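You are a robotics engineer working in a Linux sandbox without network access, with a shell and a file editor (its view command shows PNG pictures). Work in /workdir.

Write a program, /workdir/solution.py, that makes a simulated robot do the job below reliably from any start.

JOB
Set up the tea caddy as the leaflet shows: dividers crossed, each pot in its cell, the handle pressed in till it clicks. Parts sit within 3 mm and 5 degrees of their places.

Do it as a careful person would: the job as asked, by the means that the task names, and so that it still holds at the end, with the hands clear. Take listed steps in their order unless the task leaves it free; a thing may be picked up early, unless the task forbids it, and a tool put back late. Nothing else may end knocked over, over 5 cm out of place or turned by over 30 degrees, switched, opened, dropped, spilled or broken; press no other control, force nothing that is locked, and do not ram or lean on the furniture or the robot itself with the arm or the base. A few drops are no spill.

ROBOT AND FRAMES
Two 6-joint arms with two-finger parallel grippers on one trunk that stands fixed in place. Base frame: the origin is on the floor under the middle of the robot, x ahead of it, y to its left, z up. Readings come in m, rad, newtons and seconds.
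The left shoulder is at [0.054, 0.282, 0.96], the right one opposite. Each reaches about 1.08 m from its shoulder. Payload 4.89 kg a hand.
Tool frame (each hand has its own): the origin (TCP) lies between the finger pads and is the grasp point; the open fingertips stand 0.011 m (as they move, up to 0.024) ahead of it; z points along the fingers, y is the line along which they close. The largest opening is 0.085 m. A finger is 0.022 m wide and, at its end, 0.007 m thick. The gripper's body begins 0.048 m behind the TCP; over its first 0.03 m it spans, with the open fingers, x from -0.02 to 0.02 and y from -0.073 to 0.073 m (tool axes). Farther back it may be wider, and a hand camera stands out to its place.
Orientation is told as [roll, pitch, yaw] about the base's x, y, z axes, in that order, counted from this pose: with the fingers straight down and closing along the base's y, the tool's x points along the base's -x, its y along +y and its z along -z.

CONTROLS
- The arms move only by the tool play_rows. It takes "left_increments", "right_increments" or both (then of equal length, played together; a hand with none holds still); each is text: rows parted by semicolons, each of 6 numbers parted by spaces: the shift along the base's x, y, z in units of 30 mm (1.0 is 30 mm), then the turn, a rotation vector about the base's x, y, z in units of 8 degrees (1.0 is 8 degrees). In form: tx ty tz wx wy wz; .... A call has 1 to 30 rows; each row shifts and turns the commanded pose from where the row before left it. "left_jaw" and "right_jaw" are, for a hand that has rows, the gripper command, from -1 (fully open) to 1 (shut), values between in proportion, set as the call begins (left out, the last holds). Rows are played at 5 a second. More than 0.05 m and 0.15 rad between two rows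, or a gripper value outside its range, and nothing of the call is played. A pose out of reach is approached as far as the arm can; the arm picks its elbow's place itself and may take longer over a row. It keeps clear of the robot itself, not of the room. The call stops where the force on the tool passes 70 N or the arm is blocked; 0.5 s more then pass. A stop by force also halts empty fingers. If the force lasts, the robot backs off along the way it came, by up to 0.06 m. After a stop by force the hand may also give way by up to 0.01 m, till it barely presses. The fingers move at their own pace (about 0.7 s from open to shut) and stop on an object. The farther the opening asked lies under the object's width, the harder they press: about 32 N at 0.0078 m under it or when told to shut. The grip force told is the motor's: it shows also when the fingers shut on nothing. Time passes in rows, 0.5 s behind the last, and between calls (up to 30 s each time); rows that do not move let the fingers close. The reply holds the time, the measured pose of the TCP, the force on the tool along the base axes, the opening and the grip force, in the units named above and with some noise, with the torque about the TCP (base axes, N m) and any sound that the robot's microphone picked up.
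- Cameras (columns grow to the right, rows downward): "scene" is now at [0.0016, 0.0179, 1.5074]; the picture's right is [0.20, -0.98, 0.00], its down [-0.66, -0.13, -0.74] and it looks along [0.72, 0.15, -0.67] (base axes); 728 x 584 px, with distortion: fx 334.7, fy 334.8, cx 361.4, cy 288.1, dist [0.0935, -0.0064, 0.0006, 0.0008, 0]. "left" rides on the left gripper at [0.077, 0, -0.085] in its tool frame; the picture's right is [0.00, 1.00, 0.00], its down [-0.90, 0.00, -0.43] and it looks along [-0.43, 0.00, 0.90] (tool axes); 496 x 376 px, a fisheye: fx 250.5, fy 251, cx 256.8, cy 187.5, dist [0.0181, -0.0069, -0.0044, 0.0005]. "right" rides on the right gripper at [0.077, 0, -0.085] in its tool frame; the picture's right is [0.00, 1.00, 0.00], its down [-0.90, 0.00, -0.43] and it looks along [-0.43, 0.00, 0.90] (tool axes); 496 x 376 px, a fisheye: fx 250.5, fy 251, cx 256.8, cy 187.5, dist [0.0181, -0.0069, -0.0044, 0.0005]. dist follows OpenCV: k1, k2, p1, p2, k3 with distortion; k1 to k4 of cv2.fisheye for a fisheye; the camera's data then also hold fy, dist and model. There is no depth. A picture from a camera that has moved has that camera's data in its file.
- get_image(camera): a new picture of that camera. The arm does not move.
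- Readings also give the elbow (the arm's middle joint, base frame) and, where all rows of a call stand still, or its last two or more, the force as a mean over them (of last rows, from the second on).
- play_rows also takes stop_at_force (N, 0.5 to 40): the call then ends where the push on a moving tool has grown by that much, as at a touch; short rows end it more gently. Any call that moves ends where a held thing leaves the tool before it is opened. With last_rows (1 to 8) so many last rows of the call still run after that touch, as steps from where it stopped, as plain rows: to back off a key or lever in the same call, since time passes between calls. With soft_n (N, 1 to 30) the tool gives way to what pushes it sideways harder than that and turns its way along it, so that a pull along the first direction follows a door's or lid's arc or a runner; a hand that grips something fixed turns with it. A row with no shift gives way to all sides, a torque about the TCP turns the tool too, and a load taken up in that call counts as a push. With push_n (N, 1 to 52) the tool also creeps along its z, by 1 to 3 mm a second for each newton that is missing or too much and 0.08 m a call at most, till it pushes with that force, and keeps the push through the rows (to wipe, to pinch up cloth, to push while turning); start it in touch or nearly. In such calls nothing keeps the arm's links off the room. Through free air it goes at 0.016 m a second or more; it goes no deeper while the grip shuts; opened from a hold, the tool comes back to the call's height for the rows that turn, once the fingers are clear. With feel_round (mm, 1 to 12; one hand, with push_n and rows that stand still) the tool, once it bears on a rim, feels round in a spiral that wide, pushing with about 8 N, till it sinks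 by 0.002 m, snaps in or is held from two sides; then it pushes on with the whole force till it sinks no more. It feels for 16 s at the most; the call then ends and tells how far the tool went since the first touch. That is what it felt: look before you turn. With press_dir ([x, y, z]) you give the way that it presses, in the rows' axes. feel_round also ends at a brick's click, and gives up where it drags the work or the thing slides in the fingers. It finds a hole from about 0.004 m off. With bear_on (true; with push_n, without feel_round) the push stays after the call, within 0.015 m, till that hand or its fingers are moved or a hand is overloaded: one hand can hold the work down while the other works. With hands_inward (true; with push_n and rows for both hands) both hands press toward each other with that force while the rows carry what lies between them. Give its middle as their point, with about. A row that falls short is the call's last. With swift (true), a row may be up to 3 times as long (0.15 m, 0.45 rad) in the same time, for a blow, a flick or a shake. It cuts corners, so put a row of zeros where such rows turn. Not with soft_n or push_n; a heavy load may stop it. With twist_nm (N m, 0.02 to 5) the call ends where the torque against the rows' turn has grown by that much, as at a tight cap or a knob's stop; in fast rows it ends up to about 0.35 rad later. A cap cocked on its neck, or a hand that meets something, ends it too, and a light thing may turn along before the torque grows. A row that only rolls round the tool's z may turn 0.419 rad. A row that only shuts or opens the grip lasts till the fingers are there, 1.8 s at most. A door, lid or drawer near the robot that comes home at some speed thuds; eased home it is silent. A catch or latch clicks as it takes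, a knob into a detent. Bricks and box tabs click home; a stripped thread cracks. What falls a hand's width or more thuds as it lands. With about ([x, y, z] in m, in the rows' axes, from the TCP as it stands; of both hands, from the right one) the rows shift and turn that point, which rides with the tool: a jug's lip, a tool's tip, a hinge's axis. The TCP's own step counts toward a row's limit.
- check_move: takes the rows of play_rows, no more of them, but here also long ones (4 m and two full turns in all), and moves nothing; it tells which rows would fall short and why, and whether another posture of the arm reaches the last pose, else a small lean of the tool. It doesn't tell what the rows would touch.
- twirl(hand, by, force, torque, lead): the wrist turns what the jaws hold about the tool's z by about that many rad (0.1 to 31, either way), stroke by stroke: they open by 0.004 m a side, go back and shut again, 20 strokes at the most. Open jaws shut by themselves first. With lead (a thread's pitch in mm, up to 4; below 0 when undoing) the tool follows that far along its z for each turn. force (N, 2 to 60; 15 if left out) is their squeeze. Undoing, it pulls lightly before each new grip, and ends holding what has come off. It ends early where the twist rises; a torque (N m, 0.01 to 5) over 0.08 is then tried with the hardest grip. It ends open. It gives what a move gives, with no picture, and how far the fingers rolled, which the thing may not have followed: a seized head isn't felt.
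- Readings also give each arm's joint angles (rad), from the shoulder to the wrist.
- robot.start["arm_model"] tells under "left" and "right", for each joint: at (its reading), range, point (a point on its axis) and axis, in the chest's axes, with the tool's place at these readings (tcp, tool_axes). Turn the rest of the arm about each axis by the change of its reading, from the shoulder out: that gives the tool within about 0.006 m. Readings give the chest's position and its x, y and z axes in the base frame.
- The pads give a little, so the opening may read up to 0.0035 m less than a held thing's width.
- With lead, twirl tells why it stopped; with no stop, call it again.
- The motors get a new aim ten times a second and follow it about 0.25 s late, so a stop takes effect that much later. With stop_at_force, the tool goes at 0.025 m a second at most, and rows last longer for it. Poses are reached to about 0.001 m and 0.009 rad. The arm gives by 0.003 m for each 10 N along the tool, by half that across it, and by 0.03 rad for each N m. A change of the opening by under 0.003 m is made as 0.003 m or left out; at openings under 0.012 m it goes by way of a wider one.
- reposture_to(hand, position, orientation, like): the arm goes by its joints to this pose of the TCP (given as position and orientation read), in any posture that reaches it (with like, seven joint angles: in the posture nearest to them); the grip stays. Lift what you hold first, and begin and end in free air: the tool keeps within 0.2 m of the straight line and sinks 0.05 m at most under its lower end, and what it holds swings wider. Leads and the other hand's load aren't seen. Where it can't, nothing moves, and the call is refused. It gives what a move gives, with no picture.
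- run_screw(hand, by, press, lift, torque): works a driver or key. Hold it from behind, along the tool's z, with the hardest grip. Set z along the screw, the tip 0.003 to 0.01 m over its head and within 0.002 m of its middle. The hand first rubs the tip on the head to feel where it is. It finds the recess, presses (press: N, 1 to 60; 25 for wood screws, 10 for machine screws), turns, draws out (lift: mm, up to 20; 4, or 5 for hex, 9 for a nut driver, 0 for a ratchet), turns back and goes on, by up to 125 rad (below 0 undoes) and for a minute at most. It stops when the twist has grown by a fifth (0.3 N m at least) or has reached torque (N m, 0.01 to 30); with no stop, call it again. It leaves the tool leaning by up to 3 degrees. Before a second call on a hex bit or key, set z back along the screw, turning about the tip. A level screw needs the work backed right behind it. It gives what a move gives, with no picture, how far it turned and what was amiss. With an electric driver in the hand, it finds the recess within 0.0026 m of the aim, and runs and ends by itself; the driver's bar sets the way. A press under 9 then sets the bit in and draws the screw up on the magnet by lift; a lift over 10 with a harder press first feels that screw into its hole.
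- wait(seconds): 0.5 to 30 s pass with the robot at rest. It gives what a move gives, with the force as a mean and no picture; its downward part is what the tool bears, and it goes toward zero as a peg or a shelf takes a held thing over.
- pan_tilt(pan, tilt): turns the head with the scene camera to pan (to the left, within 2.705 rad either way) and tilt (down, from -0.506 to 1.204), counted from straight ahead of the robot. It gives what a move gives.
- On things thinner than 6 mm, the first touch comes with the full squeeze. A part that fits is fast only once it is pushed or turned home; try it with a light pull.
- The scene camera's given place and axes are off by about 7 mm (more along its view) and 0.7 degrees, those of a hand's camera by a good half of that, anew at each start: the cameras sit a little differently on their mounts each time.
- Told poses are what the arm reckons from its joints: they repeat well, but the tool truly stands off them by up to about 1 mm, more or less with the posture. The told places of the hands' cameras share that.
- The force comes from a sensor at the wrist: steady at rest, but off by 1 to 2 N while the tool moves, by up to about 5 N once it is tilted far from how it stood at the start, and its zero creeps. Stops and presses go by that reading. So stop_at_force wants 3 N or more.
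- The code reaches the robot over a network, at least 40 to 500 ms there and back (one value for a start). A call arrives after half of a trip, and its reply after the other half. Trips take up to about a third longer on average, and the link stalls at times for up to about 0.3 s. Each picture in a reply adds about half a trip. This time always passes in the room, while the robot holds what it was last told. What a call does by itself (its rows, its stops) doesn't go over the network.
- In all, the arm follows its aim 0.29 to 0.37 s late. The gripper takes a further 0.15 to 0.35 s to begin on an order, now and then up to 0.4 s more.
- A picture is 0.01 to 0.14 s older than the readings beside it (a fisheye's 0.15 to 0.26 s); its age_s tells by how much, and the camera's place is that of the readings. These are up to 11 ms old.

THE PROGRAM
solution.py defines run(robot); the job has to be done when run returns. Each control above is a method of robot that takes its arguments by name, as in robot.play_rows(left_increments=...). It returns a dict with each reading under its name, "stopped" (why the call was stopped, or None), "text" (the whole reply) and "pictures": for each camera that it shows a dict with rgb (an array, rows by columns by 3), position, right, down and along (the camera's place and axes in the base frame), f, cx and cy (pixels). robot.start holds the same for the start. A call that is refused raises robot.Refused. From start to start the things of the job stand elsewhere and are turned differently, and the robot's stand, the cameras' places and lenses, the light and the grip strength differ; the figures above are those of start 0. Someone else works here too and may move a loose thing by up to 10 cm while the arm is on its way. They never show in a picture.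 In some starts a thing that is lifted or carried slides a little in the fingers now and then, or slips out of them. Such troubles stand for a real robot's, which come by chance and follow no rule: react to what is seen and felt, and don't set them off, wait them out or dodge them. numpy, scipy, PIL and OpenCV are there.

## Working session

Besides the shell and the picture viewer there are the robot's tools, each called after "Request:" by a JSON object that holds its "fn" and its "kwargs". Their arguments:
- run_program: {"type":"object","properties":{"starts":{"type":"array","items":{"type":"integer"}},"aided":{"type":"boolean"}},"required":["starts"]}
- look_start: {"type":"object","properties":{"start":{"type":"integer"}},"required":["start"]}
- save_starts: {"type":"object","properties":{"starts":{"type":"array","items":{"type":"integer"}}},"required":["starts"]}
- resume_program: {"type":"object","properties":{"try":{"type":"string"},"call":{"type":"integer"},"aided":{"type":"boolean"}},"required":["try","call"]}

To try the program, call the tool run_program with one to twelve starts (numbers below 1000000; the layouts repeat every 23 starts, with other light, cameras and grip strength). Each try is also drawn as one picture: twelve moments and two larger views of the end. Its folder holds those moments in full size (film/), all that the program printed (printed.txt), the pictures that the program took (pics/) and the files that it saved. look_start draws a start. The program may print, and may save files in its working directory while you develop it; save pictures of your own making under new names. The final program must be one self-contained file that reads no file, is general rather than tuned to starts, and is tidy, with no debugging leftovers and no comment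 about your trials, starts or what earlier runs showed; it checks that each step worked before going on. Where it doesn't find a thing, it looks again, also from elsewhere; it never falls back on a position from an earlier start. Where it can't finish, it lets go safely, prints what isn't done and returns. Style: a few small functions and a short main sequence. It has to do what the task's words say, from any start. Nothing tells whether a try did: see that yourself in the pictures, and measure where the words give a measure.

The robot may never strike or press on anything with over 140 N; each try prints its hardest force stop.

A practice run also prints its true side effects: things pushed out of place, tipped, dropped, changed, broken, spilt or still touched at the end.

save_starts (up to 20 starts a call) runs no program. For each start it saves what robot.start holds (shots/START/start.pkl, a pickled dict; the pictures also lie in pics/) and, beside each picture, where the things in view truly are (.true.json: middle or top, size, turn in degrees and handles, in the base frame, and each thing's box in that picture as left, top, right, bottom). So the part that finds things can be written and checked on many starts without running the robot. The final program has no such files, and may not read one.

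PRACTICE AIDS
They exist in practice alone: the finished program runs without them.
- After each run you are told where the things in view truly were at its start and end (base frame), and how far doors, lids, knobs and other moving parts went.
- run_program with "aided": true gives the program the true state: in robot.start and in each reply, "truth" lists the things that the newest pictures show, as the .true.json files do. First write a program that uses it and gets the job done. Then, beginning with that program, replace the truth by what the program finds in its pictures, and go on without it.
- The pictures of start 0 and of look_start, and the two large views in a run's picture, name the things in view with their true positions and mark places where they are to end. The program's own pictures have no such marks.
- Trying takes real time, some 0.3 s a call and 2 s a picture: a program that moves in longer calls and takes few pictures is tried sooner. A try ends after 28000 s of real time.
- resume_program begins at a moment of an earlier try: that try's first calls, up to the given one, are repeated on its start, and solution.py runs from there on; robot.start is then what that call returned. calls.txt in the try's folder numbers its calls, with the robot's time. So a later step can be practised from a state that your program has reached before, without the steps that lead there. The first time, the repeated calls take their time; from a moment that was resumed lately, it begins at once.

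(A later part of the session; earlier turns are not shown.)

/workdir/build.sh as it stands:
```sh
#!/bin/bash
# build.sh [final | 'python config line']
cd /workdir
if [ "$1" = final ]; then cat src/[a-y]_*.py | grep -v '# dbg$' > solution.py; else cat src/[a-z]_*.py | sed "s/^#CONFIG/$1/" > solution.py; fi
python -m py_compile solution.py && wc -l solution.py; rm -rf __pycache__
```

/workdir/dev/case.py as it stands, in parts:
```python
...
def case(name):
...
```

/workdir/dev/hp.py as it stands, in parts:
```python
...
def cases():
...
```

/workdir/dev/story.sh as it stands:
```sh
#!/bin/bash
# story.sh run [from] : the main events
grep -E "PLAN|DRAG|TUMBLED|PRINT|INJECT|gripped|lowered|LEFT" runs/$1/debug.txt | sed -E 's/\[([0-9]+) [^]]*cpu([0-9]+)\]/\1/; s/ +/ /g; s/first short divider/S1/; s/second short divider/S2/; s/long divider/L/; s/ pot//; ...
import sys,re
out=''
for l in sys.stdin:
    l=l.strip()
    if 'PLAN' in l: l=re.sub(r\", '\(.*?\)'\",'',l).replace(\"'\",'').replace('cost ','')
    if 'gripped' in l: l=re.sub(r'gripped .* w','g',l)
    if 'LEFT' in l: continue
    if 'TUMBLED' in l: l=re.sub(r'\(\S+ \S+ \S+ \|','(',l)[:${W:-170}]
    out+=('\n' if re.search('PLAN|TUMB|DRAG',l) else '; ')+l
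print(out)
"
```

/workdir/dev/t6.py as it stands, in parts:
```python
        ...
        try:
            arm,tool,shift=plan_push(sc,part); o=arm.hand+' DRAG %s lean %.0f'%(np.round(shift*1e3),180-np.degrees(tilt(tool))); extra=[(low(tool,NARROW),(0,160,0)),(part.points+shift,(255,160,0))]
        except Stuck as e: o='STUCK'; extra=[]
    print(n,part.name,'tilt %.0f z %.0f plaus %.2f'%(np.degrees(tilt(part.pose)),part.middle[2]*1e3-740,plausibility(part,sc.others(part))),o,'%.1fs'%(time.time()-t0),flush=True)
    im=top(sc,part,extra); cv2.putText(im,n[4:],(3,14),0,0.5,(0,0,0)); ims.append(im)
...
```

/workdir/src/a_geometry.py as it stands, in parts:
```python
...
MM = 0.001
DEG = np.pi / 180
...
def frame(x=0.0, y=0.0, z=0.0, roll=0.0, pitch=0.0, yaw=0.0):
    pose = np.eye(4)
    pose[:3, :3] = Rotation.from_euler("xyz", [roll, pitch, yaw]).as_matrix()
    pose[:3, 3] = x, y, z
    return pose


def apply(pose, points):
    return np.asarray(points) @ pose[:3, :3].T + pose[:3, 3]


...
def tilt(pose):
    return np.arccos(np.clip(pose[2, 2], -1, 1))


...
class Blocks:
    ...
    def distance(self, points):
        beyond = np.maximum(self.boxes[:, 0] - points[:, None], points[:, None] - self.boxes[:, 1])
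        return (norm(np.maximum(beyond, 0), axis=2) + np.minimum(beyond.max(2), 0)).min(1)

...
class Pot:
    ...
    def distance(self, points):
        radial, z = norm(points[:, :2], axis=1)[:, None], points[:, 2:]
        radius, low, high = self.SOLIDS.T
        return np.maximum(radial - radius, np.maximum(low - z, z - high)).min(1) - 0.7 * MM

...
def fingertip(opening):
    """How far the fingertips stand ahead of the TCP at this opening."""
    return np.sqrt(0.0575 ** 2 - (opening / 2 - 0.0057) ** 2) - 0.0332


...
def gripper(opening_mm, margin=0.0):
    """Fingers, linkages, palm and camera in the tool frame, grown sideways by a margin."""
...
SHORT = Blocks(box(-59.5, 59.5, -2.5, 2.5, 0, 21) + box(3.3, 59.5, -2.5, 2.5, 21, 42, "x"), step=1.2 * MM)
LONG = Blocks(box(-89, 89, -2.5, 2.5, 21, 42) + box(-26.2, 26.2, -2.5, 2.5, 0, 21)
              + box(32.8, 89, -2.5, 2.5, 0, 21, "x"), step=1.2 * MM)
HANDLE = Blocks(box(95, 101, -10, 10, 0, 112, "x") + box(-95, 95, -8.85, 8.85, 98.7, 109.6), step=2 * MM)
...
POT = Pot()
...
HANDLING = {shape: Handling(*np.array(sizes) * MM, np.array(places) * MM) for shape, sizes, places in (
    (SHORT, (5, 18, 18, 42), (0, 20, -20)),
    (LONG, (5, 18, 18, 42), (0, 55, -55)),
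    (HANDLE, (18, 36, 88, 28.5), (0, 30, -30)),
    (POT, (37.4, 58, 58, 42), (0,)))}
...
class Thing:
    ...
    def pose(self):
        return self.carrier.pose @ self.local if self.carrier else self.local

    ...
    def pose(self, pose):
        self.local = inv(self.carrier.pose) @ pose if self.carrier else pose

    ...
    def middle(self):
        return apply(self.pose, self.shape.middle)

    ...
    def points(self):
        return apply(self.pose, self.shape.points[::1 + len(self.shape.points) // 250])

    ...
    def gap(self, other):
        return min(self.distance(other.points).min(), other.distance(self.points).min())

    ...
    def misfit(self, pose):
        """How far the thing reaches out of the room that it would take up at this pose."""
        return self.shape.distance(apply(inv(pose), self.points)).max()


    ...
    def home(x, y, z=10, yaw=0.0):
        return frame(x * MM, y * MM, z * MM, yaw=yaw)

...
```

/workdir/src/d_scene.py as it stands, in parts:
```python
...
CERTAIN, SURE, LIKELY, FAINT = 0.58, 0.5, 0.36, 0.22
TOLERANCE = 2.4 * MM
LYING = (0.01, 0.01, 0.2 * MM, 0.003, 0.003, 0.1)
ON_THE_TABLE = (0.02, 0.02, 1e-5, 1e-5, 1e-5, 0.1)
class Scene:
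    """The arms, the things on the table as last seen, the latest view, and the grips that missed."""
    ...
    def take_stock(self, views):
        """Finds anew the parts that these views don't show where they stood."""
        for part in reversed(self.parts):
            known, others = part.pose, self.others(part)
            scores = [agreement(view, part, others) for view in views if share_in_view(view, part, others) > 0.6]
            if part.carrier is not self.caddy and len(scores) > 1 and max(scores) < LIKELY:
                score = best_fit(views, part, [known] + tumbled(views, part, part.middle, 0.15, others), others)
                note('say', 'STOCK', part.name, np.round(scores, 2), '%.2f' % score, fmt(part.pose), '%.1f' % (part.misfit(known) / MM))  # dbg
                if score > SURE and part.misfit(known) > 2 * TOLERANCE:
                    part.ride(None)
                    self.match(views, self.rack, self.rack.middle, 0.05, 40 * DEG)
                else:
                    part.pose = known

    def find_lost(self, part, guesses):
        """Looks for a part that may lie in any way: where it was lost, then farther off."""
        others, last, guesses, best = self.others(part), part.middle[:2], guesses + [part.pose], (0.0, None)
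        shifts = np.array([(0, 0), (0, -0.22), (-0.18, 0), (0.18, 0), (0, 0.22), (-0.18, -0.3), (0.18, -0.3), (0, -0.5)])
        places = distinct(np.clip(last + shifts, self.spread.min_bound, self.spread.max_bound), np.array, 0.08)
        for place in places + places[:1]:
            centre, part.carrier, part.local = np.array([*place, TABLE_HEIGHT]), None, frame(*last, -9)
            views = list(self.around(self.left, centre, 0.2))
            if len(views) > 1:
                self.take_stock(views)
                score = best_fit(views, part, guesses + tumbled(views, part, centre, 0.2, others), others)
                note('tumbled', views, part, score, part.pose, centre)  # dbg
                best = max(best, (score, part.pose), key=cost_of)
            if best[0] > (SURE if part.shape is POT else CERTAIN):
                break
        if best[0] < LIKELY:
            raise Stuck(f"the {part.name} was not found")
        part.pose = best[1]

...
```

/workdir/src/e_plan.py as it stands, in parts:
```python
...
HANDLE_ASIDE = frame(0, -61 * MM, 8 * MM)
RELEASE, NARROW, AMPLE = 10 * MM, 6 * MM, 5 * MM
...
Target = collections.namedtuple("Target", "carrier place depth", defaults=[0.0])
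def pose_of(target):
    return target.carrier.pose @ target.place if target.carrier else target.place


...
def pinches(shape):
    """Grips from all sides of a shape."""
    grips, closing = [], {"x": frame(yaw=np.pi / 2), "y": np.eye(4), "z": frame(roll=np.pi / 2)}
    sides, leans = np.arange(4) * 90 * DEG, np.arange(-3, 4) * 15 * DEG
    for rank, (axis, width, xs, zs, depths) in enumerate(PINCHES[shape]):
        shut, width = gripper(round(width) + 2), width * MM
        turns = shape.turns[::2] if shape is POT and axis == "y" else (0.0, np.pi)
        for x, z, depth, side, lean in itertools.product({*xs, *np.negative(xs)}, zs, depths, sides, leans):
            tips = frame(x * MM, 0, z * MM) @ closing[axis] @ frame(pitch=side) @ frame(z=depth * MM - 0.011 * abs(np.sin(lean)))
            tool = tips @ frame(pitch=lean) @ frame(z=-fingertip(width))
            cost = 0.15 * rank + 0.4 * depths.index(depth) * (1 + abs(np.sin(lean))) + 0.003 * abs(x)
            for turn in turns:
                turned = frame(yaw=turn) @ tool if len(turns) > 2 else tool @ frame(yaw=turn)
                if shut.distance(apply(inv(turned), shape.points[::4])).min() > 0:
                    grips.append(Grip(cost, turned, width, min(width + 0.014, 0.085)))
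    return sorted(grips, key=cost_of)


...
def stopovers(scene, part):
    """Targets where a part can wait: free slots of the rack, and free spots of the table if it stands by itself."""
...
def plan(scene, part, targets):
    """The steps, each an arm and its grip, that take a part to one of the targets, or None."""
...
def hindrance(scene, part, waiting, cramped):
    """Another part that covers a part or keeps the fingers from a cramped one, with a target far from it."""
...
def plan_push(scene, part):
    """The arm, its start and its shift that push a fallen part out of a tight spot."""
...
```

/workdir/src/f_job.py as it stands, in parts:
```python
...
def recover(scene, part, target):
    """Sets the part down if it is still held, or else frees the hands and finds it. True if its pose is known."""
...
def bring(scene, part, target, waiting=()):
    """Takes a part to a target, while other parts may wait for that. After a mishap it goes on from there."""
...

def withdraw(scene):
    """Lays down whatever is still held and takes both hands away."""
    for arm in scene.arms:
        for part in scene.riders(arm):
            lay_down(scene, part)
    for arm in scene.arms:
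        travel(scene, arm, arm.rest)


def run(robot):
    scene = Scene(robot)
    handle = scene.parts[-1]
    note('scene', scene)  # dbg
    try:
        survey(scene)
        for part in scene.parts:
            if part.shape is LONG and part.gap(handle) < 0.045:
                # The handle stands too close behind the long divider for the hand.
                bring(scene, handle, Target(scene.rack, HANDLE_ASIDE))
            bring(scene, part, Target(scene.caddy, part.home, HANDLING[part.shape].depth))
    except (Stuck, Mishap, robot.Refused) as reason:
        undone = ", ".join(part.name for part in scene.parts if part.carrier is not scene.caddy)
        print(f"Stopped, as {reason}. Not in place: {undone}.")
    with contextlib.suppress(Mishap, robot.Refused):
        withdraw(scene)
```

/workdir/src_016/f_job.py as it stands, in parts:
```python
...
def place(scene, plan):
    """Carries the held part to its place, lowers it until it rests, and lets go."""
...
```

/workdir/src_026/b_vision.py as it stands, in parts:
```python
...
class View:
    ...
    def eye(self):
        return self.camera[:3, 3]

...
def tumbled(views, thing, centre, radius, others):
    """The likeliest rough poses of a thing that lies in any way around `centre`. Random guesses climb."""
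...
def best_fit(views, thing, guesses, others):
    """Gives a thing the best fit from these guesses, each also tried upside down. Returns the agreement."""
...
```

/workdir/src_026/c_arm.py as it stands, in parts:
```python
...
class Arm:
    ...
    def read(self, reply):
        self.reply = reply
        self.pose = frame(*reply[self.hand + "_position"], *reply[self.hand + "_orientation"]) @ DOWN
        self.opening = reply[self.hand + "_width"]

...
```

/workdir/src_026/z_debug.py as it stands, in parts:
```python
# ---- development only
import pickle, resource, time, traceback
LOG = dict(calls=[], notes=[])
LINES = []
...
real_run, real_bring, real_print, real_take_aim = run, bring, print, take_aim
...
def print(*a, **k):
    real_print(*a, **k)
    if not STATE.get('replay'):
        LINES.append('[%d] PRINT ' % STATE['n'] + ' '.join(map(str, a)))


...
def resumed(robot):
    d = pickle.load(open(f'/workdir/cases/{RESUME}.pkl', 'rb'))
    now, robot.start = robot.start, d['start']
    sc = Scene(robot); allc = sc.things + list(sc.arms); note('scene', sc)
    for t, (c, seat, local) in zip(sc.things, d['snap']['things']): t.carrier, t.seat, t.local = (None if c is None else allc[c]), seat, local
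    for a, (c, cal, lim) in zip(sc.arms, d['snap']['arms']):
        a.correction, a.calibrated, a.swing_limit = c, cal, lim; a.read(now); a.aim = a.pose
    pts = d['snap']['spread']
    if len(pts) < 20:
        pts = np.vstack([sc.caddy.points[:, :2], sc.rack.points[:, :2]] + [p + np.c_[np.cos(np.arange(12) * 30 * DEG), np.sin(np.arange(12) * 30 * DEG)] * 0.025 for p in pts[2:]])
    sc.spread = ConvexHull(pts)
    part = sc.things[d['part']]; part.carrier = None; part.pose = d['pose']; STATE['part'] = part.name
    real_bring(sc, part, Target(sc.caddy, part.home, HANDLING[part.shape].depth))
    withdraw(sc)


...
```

```bash
cd /workdir && python - <<'EOF'
def sub(f,a,b,n=1):
    s=open(f).read(); assert s.count(a)>=1,(f,a); open(f,'w').write(s.replace(a,b) if n==0 else s.replace(a,b,n))
A,D,E,F='src/a_geometry.py','src/d_scene.py','src/e_plan.py','src/f_job.py'
sub(D,'''        """Finds anew the parts that these views don't show where they stood."""
        for part in reversed(self.parts):
            known, others = part.pose, self.others(part)
''','''        """Finds the handle and the pots anew where these views show that they have been knocked."""
        for part in (part for part in self.parts if part.shape in (HANDLE, POT) and part.pose[2, 3] > 0):
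            known, others = part.pose, self.others(part)
''')
sub(D,"if score > SURE and part.misfit(known)","if score > FOUND[part.shape] and part.misfit(known)")
sub(D,"if best[0] > (SURE if part.shape is POT else CERTAIN):","if best[0] > FOUND[part.shape]:")
sub(D,"TOLERANCE = 2.4 * MM\n","FOUND = {SHORT: CERTAIN, LONG: CERTAIN, HANDLE: CERTAIN, POT: SURE}\nTOLERANCE = 2.4 * MM\n")
EOF
cd dev; cat > u3.py <<'EOF'
# take stock, refind, and plan the next move
from case import *
from PIL import Image
def note(kind,*a):
    if kind=='say': print('   ',*a)
import core; core.note=note
def top(sc,part,extra):
    im=np.full((420,420,3),255,np.uint8); c=part.middle[:2]
    def px(p): return np.c_[210-(p[:,1]-c[1])*700,210-(p[:,0]-c[0])*700].astype(int)
    cv2.polylines(im,[px(sc.spread.points[sc.spread.vertices])],True,(200,200,255))
    for t in sc.things:
        if t.pose[2,3]>0:
            for q in px(apply(t.pose,t.shape.points)): cv2.circle(im,tuple(q),0,(255,0,0) if t is part else (90,90,90))
    for pts,col in extra:
        for q in px(pts): cv2.circle(im,tuple(q),1,col,-1)
    return im
def depth(g):
    tip=apply(g.tool,np.array([[s*0.011,0,fingertip(g.width)] for s in(-1,1)]))
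    return ' depth %.1f lean %.0f'%((tip[:,1]*np.sign(g.tool[1,2])).max()*1e3,np.degrees(np.arccos(min(1,abs(g.tool[1,2]))))) if abs(g.width-0.042)<1e-4 else ''
ims=[]; out=sys.argv[1]
for n in sys.argv[2:]:
    sc,part,views,d=case(n); 
    known=part.pose; part.local=frame(z=-9); h=sc.parts[-1].pose; sc.take_stock(views); part.pose=known
    if not np.allclose(h,sc.parts[-1].pose) and part.shape is not HANDLE:
        o=sc.others(part); best_fit(views,part,tumbled(views,part,d['centre'],0.2,o),o)
    t0=time.time(); t=home(sc,part); stops=stopovers(sc,part)
    steps=plan(sc,part,stops+[t] if tilt(part.pose)>15*DEG else [t]+stops)
    aside=hindrance(sc,part,(),not steps)
    low=lambda tool,op: (lambda p:p[p[:,2]<tool[2,3]+0.015])(apply(tool,gripper(round(op/MM)).points))
    if aside:
        o='ASIDE %s to %s'%(aside[0].name,aside[1].carrier and 'rack %.0f'%(aside[1].place[1,3]*1e3)); extra=[(apply(pose_of(aside[1]),aside[0].shape.points[::3]),(0,0,255))]
    elif steps:
        o=' '.join('%s w%.0f c%.2f%s'%(a.hand,g.width*1e3,g.cost,depth(g)) for a,g in steps); g=steps[0][1]
        extra=[(low(part.pose@g.rock@g.tool,g.opening),(0,160,0))]
    else:
        try:
            arm,tool,shift=plan_push(sc,part); o=arm.hand+' DRAG %s lean %.0f'%(np.round(shift*1e3),180-np.degrees(tilt(tool))); extra=[(low(tool,NARROW),(0,160,0)),(part.points+shift,(255,160,0))]
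        except Stuck as e: o='STUCK'; extra=[]
    print(n,part.name,'tilt %.0f z %.0f'%(np.degrees(tilt(part.pose)),part.middle[2]*1e3-740),o,'%.1fs'%(time.time()-t0),flush=True)
    im=top(sc,part,extra); cv2.putText(im,n[4:],(3,14),0,0.5,(0,0,0)); ims.append(im)
while len(ims)%4: ims.append(ims[0]*0)
Image.fromarray(np.vstack([np.hstack(ims[i:i+4]) for i in range(0,len(ims),4)])).save(f'/workdir/view/{out}.png')
EOF
(timeout 550 python u3.py ca 027_start47_0045 027_start47_0061 027_start47_0078 027_start47_0096 027_start47_0128 027_start47_0146 027_start47_0163 027_start47_0203 > /tmp/a.txt 2>&1 & timeout 550 python u3.py cb 027_start51_0071 027_start51_0155 027_start51_0184 023_start30_0152 > /tmp/b.txt 2>&1; wait); cat /tmp/a.txt /tmp/b.txt; python -c "
from PIL import Image; import numpy as np
Image.fromarray(np.vstack([np.array(Image.open(f'/workdir/view/{n}.png')) for n in ('ca','cb')])).save('/workdir/view/cases.png')"
```

```text
027_start47_0045 second short divider tilt 65 z 28 left DRAG [-71.   8.   0.] lean 0 20.0s
027_start47_0061 second short divider tilt 66 z 23 left w42 c2.08 depth -0.5 lean 30 right w5 c0.06 left w5 c0.00 3.2s
    STOCK handle [0.1  0.11] 0.70 (809.1 433.7 750.3 | -19.2 -0.0 -9.8) 34.3
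027_start47_0078 second short divider tilt 83 z 19 left w42 c0.79 depth 4.5 lean 15 right w5 c0.06 left w5 c0.00 1.6s
    STOCK handle [0.13 0.09] 0.71 (815.4 439.5 750.3 | 19.0 -0.1 167.5) 34.5
027_start47_0096 second short divider tilt 83 z 19 left w42 c1.08 depth 1.5 lean 0 right w5 c0.06 left w5 c0.00 1.3s
    STOCK handle [0.12 0.21 0.09] 0.70 (815.9 439.9 750.3 | 18.9 0.1 167.5) 35.1
027_start47_0128 second short divider tilt 82 z 16 left w42 c0.28 depth 7.0 lean 15 right w5 c0.06 left w5 c0.00 0.3s
    STOCK handle [0.15 0.2  0.11] 0.70 (824.0 445.1 750.0 | -18.2 -0.3 -14.8) 32.8
027_start47_0146 second short divider tilt 84 z 15 left w42 c1.29 depth 1.5 lean 15 right w5 c0.06 left w5 c0.00 1.0s
    STOCK handle [0.29 0.27 0.1 ] 0.69 (824.0 445.5 750.0 | -18.2 -0.1 -14.8) 32.7
027_start47_0163 second short divider tilt 87 z 12 left w42 c0.79 depth 4.5 lean 15 right w5 c0.06 left w5 c0.00 0.6s
    STOCK handle [0.25 0.24 0.12] 0.68 (824.0 445.6 750.1 | -18.1 -0.1 -14.8) 32.7
027_start47_0203 second short divider tilt 88 z 10 left w42 c1.40 depth -0.5 lean 0 right w5 c0.06 left w5 c0.00 0.6s
    STOCK handle [0.04 0.23 0.09] 0.71 (823.2 298.2 778.3 | 100.3 5.5 9.7) 108.9
027_start51_0071 long divider tilt 95 z 19 ASIDE handle to rack 51 15.9s
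    STOCK handle [0.06 0.07 0.24 0.11] 0.69 (826.8 291.9 760.8 | 93.3 3.3 15.1) 114.1
027_start51_0155 long divider tilt 92 z 8 ASIDE handle to rack 51 5.6s
    STOCK handle [0.02 0.07 0.07 0.07] 0.69 (772.9 324.4 758.5 | 92.7 2.3 66.4) 166.0
027_start51_0184 long divider tilt 93 z 7 ASIDE handle to rack 51 1.0s
    STOCK handle [0.19 0.17 0.14] 0.71 (791.7 326.3 767.4 | 99.3 0.1 -0.5) 107.0
023_start30_0152 long divider tilt 153 z 33 left w5 c0.00 right w5 c0.15 left w5 c0.00 0.3s
```

View /workdir/view/cases.png

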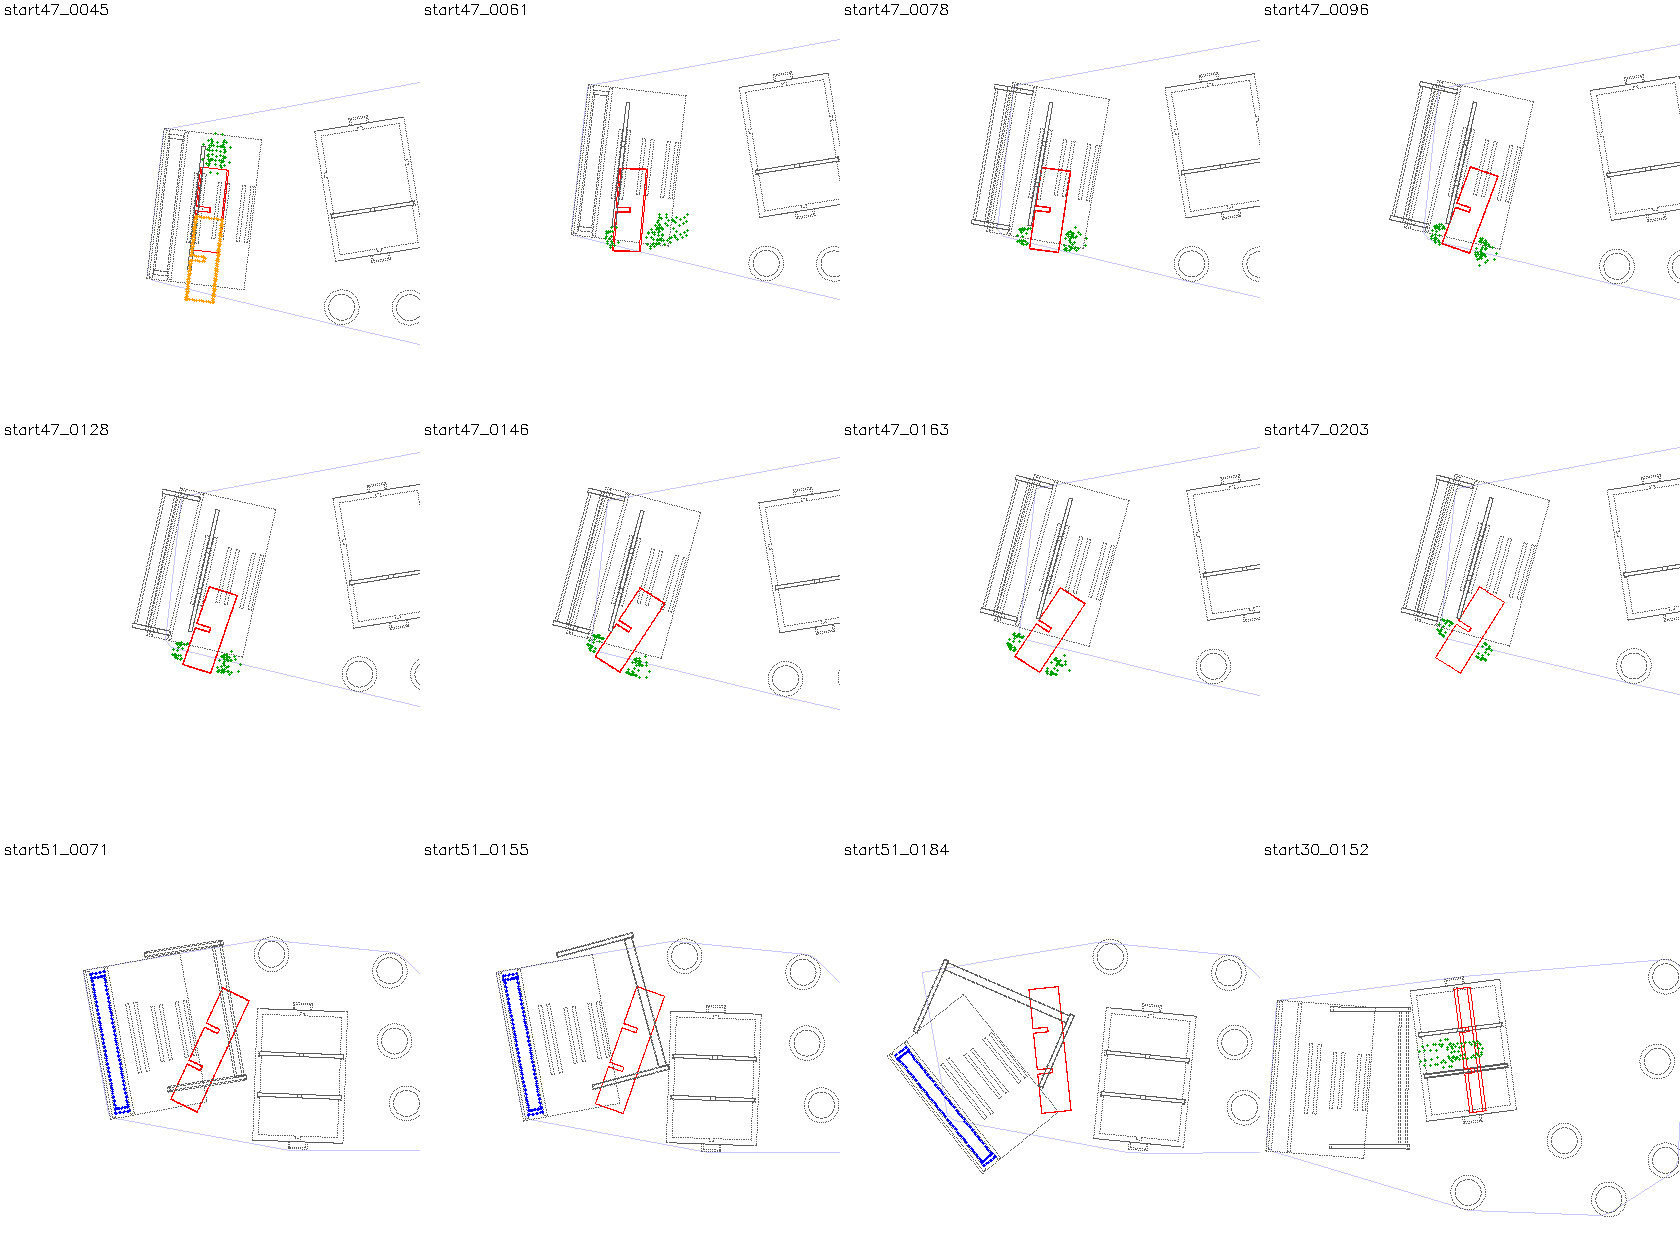

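```bash
cd /workdir && python - <<'EOF'
def sub(f,a,b,n=1):
    s=open(f).read(); assert s.count(a)>=1,(f,a); open(f,'w').write(s.replace(a,b) if n==0 else s.replace(a,b,n))
A,D,E,F,Z='src/a_geometry.py','src/d_scene.py','src/e_plan.py','src/f_job.py','src/z_debug.py'
sub(E,"if shut.distance(apply(inv(turned), shape.points[::4])).min() > 0:","if cost < 1.6 and shut.distance(apply(inv(turned), shape.points[::4])).min() > 0:")
s=open(F).read()
a=s.index('def withdraw')
s=s[:a]+'''def assemble(scene):
    """Puts the parts into the caddy in the leaflet's order."""
    handle = scene.parts[-1]
    for part in scene.parts:
        if part.shape is LONG and part.carrier is scene.rack and part.gap(handle) < 0.045:
            # The handle stands too close behind the long divider for the hand.
            bring(scene, handle, Target(scene.rack, HANDLE_ASIDE))
        bring(scene, part, Target(scene.caddy, part.home, HANDLING[part.shape].depth))


'''+s[a:]
a=s.index('        for part in scene.parts:\n            if part.shape is LONG and part.gap'); b=s.index('    except (Stuck, Mishap, robot.Refused)')
s=s[:a]+'        assemble(scene)\n'+s[b:]
s=s.replace("    scene = Scene(robot)\n    handle = scene.parts[-1]\n","    scene = Scene(robot)\n")
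open(F,'w').write(s)
sub(Z,'''    real_bring(sc, part, Target(sc.caddy, part.home, HANDLING[part.shape].depth))
''','''    for t in sc.things:
        if t.seat is None: t.seat = np.eye(4)
    target = Target(sc.caddy, part.home, HANDLING[part.shape].depth)
    recover(sc, part, target)
    real_bring(sc, part, target)
    assemble(sc)
''')
sub(Z,"import pickle, resource, time, traceback\n","import pickle, resource, time, traceback, warnings\nwarnings.filterwarnings('ignore', message='Gimbal')\n")
EOF
sed -i 's/grep -E "PLAN|DRAG|/grep -E "STOCK|PLAN|DRAG|/; s/re.search(.PLAN|TUMB|DRAG.,l)/re.search("PLAN|TUMB|DRAG|STOCK".replace("x","x"),l)/' dev/story.sh; sed -i "s/re.search(\"PLAN|TUMB|DRAG|STOCK\".replace(\"x\",\"x\"),l)/re.search('PLAN|TUMB|DRAG|STOCK',l)/" dev/story.sh; tail -25 src/f_job.py; sed -n 68,72p runs/027_start51/calls.txt | cut -c1-100; ./build.sh "RESUME = '027_start51_0071'; ONLY = ('long divider', 'handle')"
```

```text
            # The handle stands too close behind the long divider for the hand.
            bring(scene, handle, Target(scene.rack, HANDLE_ASIDE))
        bring(scene, part, Target(scene.caddy, part.home, HANDLING[part.shape].depth))


def withdraw(scene):
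    """Lays down whatever is still held and takes both hands away."""
    for arm in scene.arms:
        for part in scene.riders(arm):
            lay_down(scene, part)
    for arm in scene.arms:
        travel(scene, arm, arm.rest)


def run(robot):
    scene = Scene(robot)
    note('scene', scene)  # dbg
    try:
        survey(scene)
        assemble(scene)
    except (Stuck, Mishap, robot.Refused) as reason:
        undone = ", ".join(part.name for part in scene.parts if part.carrier is not scene.caddy)
        print(f"Stopped, as {reason}. Not in place: {undone}.")
    with contextlib.suppress(Mishap, robot.Refused):
        withdraw(scene)
68 203.8 s play_rows
69 204.1 s get_image
70 209.2 s play_rows
71 209.4 s get_image
72 228.2 s play_rows
1889 solution.py
```

Request:
{"fn": "resume_program", "kwargs": {"try": "027_start51", "call": 70}}

```text
start 51: the program ran to its end; ended at 635 s after 152 calls; force stops 0; side effects: none; picture: runs/028_start51/film.png
truly, at the start (base frame, m): tea caddy middle [0.743, 0.092, 0.766], turned -3.0 degrees; short divider middle [0.807, 0.291, 0.769], turned 10.0 degrees; short divider middle [0.813, 0.257, 0.769], turned 10.0 degrees; long divider middle [0.801, 0.326, 0.769], turned 10.0 degrees; tea pot middle [0.704, -0.057, 0.777], turned -78.0 degrees; sugar pot middle [0.895, -0.036, 0.777], turned -21.0 degrees; cardamom pot middle [0.662, -0.137, 0.777], turned 148.0 degrees; ginger pot middle [0.915, 0.147, 0.777], turned 155.0 degrees; coffee pot middle [0.794, -0.043, 0.777], turned 70.0 degrees; milk powder pot middle [0.763, -0.173, 0.777], turned 82.0 degrees; caddy handle middle [0.794, 0.365, 0.804], turned 10.0 degrees; chai carton middle [0.655, -0.255, 0.751], turned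 -86.0 degrees; cocoa carton middle [0.733, -0.251, 0.75], turned -95.0 degrees; toffee carton middle [0.811, -0.255, 0.75], turned -87.0 degrees; green mailer left inner wall middle [0.732, -0.349, 0.741], turned to -0.0 degrees (shut 90.0, open 0.0); green mailer left wall top middle [0.732, -0.38, 0.741], turned to -0.0 degrees (shut 90.0, open 0.0)
truly, at the end (base frame, m): tea caddy middle [0.744, 0.094, 0.766], turned -2.0 degrees; short divider middle [0.774, 0.092, 0.771], turned -92.0 degrees; short divider middle [0.715, 0.095, 0.771], turned -92.0 degrees; long divider middle [0.745, 0.094, 0.771], turned 178.0 degrees; tea pot middle [0.704, -0.057, 0.777], turned -78.0 degrees; sugar pot middle [0.895, -0.036, 0.777], turned -21.0 degrees; cardamom pot middle [0.662, -0.137, 0.777], turned 148.0 degrees; ginger pot middle [0.918, 0.133, 0.777], turned 151.0 degrees; coffee pot middle [0.794, -0.043, 0.777], turned 70.0 degrees; milk powder pot middle [0.763, -0.173, 0.777], turned 82.0 degrees; caddy handle middle [0.744, 0.094, 0.814], turned 178.0 degrees; green mailer left front ear middle [0.653, -0.423, 0.741], turned to -0.0 degrees (shut 90.0, open 0.0); chai carton middle [0.655, -0.255, 0.751], turned -86.0 degrees; green mailer front wall middle [0.652, -0.53, 0.741], turned to 0.0 degrees (shut 90.0, open 0.0); green mailer left inner wall middle [0.732, -0.349, 0.741], turned to -0.0 degrees (shut 90.0, open 0.0); green mailer left wall top middle [0.732, -0.38, 0.741], turned to -0.0 degrees (shut 90.0, open 0.0)
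truly, parts that move: green mailer left inner wall turns from 90 (shut) to 0 (open) degrees: -0 at the start, -0 to -0 on the way, -0 at the end; green mailer left wall top turns from 90 (shut) to 0 (open) degrees: -0 at the start, -0 to -0 on the way, -0 at the end; green mailer left front ear turns from 90 (shut) to 0 (open) degrees: -0 at the start, -0 to -0 on the way, -0 at the end; green mailer front wall turns from 90 (shut) to 0 (open) degrees: 0 at the start, 0 to 0 on the way, 0 at the end
```

```bash
cd /workdir && W=200 dev/story.sh 028_start51;  ./build.sh "RESUME = '027_start47_0061'; ONLY = ('second short divider', 'long divider', 'handle')"
```

```text
12 STOCK handle [0.07 0.1 0.16 0.08] 0.73 (823.5 297.8 778.5 | 100.25 5.68 9.62) 109.2
12 TUMBLED L 0.71 ( 95.30 9.75 -25.00) middle [783.3 222.5 758.9] truth []
12 DRAG ASIDE handle (793.6 365.8 748.0 | 0.00 0.00 10.47)
12 PLAN handle (left 0.27 w 16) (right 0.14 w 18) (left 0.00 w 18); 18 g 15.9; 25 g 18.0; 35 g 18.0; 43 low 1.1
58 TUMBLED handle 0.70 ( 0.22 -0.01 -169.32) middle [793.9 366.3 804.1] truth []
70 TUMBLED L 0.77 ( -112.37 -3.30 154.46) middle [783.4 223.6 754.5] truth []
70 PLAN L (left 0.37 w 42) (right 0.29 w 42) (left 0.00 w 5); 75 g 42.0; 82 g 42.0; 92 g 4.8; 100 low -4.0
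116 TUMBLED L 0.75 ( -0.36 0.11 10.96) middle [813.3 294. 769.7] truth []
116 PLAN L (left 0.49 w 5); 122 g 4.8; 128 low 20.7; 129 low 0.5
132 PLAN handle (left 0.01 w 18); 138 g 18.0; 146 low 0.5
1889 solution.py
```

Request:
{"fn": "resume_program", "kwargs": {"try": "027_start47", "call": 60}}

```text
start 47: the program ran to its end; ended at 1209 s after 278 calls; force stops 0; side effects: none; picture: runs/029_start47/film.png
truly, at the start (base frame, m): tea caddy middle [0.829, 0.141, 0.766], turned 9.0 degrees; short divider middle [0.798, 0.354, 0.769], turned -7.0 degrees; short divider middle [0.793, 0.319, 0.769], turned -7.0 degrees; long divider middle [0.802, 0.389, 0.769], turned -7.0 degrees; tea pot middle [0.619, -0.049, 0.777], turned -162.0 degrees; sugar pot middle [0.982, -0.077, 0.777], turned 112.0 degrees; cardamom pot middle [0.66, 0.182, 0.777], turned 71.0 degrees; ginger pot middle [0.66, 0.084, 0.777], turned 163.0 degrees; coffee pot middle [0.845, -0.092, 0.777], turned 67.0 degrees; milk powder pot middle [0.71, -0.041, 0.777], turned 144.0 degrees; caddy handle middle [0.806, 0.429, 0.804], turned -7.0 degrees; chai carton middle [0.655, -0.205, 0.751], turned -86.0 degrees; cocoa carton middle [0.733, -0.201, 0.75], turned -95.0 degrees; green mailer left inner wall middle [0.732, -0.299, 0.741], turned to -0.0 degrees (shut 90.0, open 0.0); green mailer left front ear middle [0.653, -0.373, 0.741], turned to -0.0 degrees (shut 90.0, open 0.0); divider rack middle [0.8, 0.378, 0.75], turned -97.0 degrees
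truly, at the end (base frame, m): tea caddy middle [0.806, 0.138, 0.766], turned 15.0 degrees; short divider middle [0.835, 0.146, 0.771], turned -75.0 degrees; short divider middle [0.778, 0.131, 0.771], turned -75.0 degrees; long divider middle [0.807, 0.138, 0.771], turned 15.0 degrees; tea pot middle [0.619, -0.049, 0.777], turned -162.0 degrees; sugar pot middle [0.982, -0.077, 0.777], turned 112.0 degrees; cardamom pot middle [0.66, 0.182, 0.777], turned 71.0 degrees; ginger pot middle [0.66, 0.084, 0.777], turned 163.0 degrees; coffee pot middle [0.845, -0.092, 0.777], turned 67.0 degrees; milk powder pot middle [0.71, -0.041, 0.777], turned 144.0 degrees; caddy handle middle [0.806, 0.138, 0.814], turned 15.0 degrees; green mailer left front ear middle [0.653, -0.373, 0.741], turned to -0.0 degrees (shut 90.0, open 0.0); green mailer front wall middle [0.652, -0.48, 0.741], turned to 0.0 degrees (shut 90.0, open 0.0); chai carton middle [0.655, -0.205, 0.751], turned -86.0 degrees; green mailer left outer wall middle [0.732, -0.363, 0.741], turned to -0.0 degrees (shut 90.0, open 0.0); green mailer left wall top middle [0.732, -0.33, 0.741], turned to -0.0 degrees (shut 90.0, open 0.0)
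truly, parts that move: green mailer left inner wall turns from 90 (shut) to 0 (open) degrees: -0 at the start, -0 to -0 on the way, -0 at the end; green mailer left front ear turns from 90 (shut) to 0 (open) degrees: -0 at the start, -0 to -0 on the way, -0 at the end; green mailer front wall turns from 90 (shut) to 0 (open) degrees: 0 at the start, 0 to 0 on the way, 0 at the end; green mailer left outer wall turns from 90 (shut) to 0 (open) degrees: -0 at the start, -0 to -0 on the way, -0 at the end; green mailer left wall top turns from 90 (shut) to 0 (open) degrees: -0 at the start, -0 to -0 on the way, -0 at the end
Trying again: the second short divider slipped out.
Trying again: the long divider did not go in.
Trying again: the long divider did not go in.
Trying again: the long divider did not go in.
```

```bash
cd /workdir && W=200 dev/story.sh 029_start47
```

```text
12 TUMBLED S2 0.69 ( 66.11 6.91 174.92) middle [736.2 375.3 762.6] truth []
12 DRAG S2 (817.9 368.0 790.8 | 0.00 0.00 -95.08) [-31. 3. -0.]
28 TUMBLED S2 0.70 ( 65.73 8.04 175.27) middle [715.5 377.2 760.4] truth []
28 PLAN S2 (left 1.29 w 42) (right 0.06 w 5) (left 0.00 w 5); 34 g 42.1; [35] PRINT the S2 slipped out.
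47 TUMBLED S2 0.66 ( 89.54 10.42 -169.53) middle [700.4 332.8 752.9] truth []
47 PLAN S2 (left 0.20 w 42) (right 0.06 w 5) (left 0.00 w 5); 53 g 42.1; 60 g 5.0; 70 g 5.0; 78 low -0.5
93 TUMBLED S2 0.67 ( -0.40 0.34 -6.49) middle [796.8 353. 769.3] truth []
93 PLAN S2 (left 0.71 w 5); 99 g 5.0; 109 low 0.1
112 PLAN handle (left 0.02 w 18); 118 g 18.0; 123 low -1.0
126 PLAN L (left 0.55 w 5); 132 g 4.7; 140 low 37.2; 141 low 22.0; 142 low 20.9; 149 low 26.3; 150 low 20.7; 151 low 19.5; 160 low 20.5; 161 low 20.2; 162 low 19.9; [162] PRINT the L did not go in.; 170 low 20.3; 171 low 19.8; 172 low 19.2; 181 low 20.2; 182 low 19.9; 183 low 19.6; 189 low 20.4; 190 low 19.5; 191 low 19.4; [191] PRINT the L did not go in.; 192 low 19.6; 193 low 19.1; 194 low 19.2; 200 low 19.3; 201 low 19.4; 202 low 18.5; 211 low 19.2; 212 low 18.8; 213 low 18.4; [213] PRINT the L did not go in.; 222 low 18.9; 223 low 18.5; 224 low 17.8; 230 low 14.9; 231 low 14.9
246 TUMBLED L 0.72 ( -1.89 10.10 15.18) middle [795.5 134.3 799.7] truth []
246 PLAN L (left 0.41 w 5); 251 g 4.7; 258 low 0.5
261 PLAN handle (left 0.04 w 18); 266 g 17.6; 272 low 0.0
```

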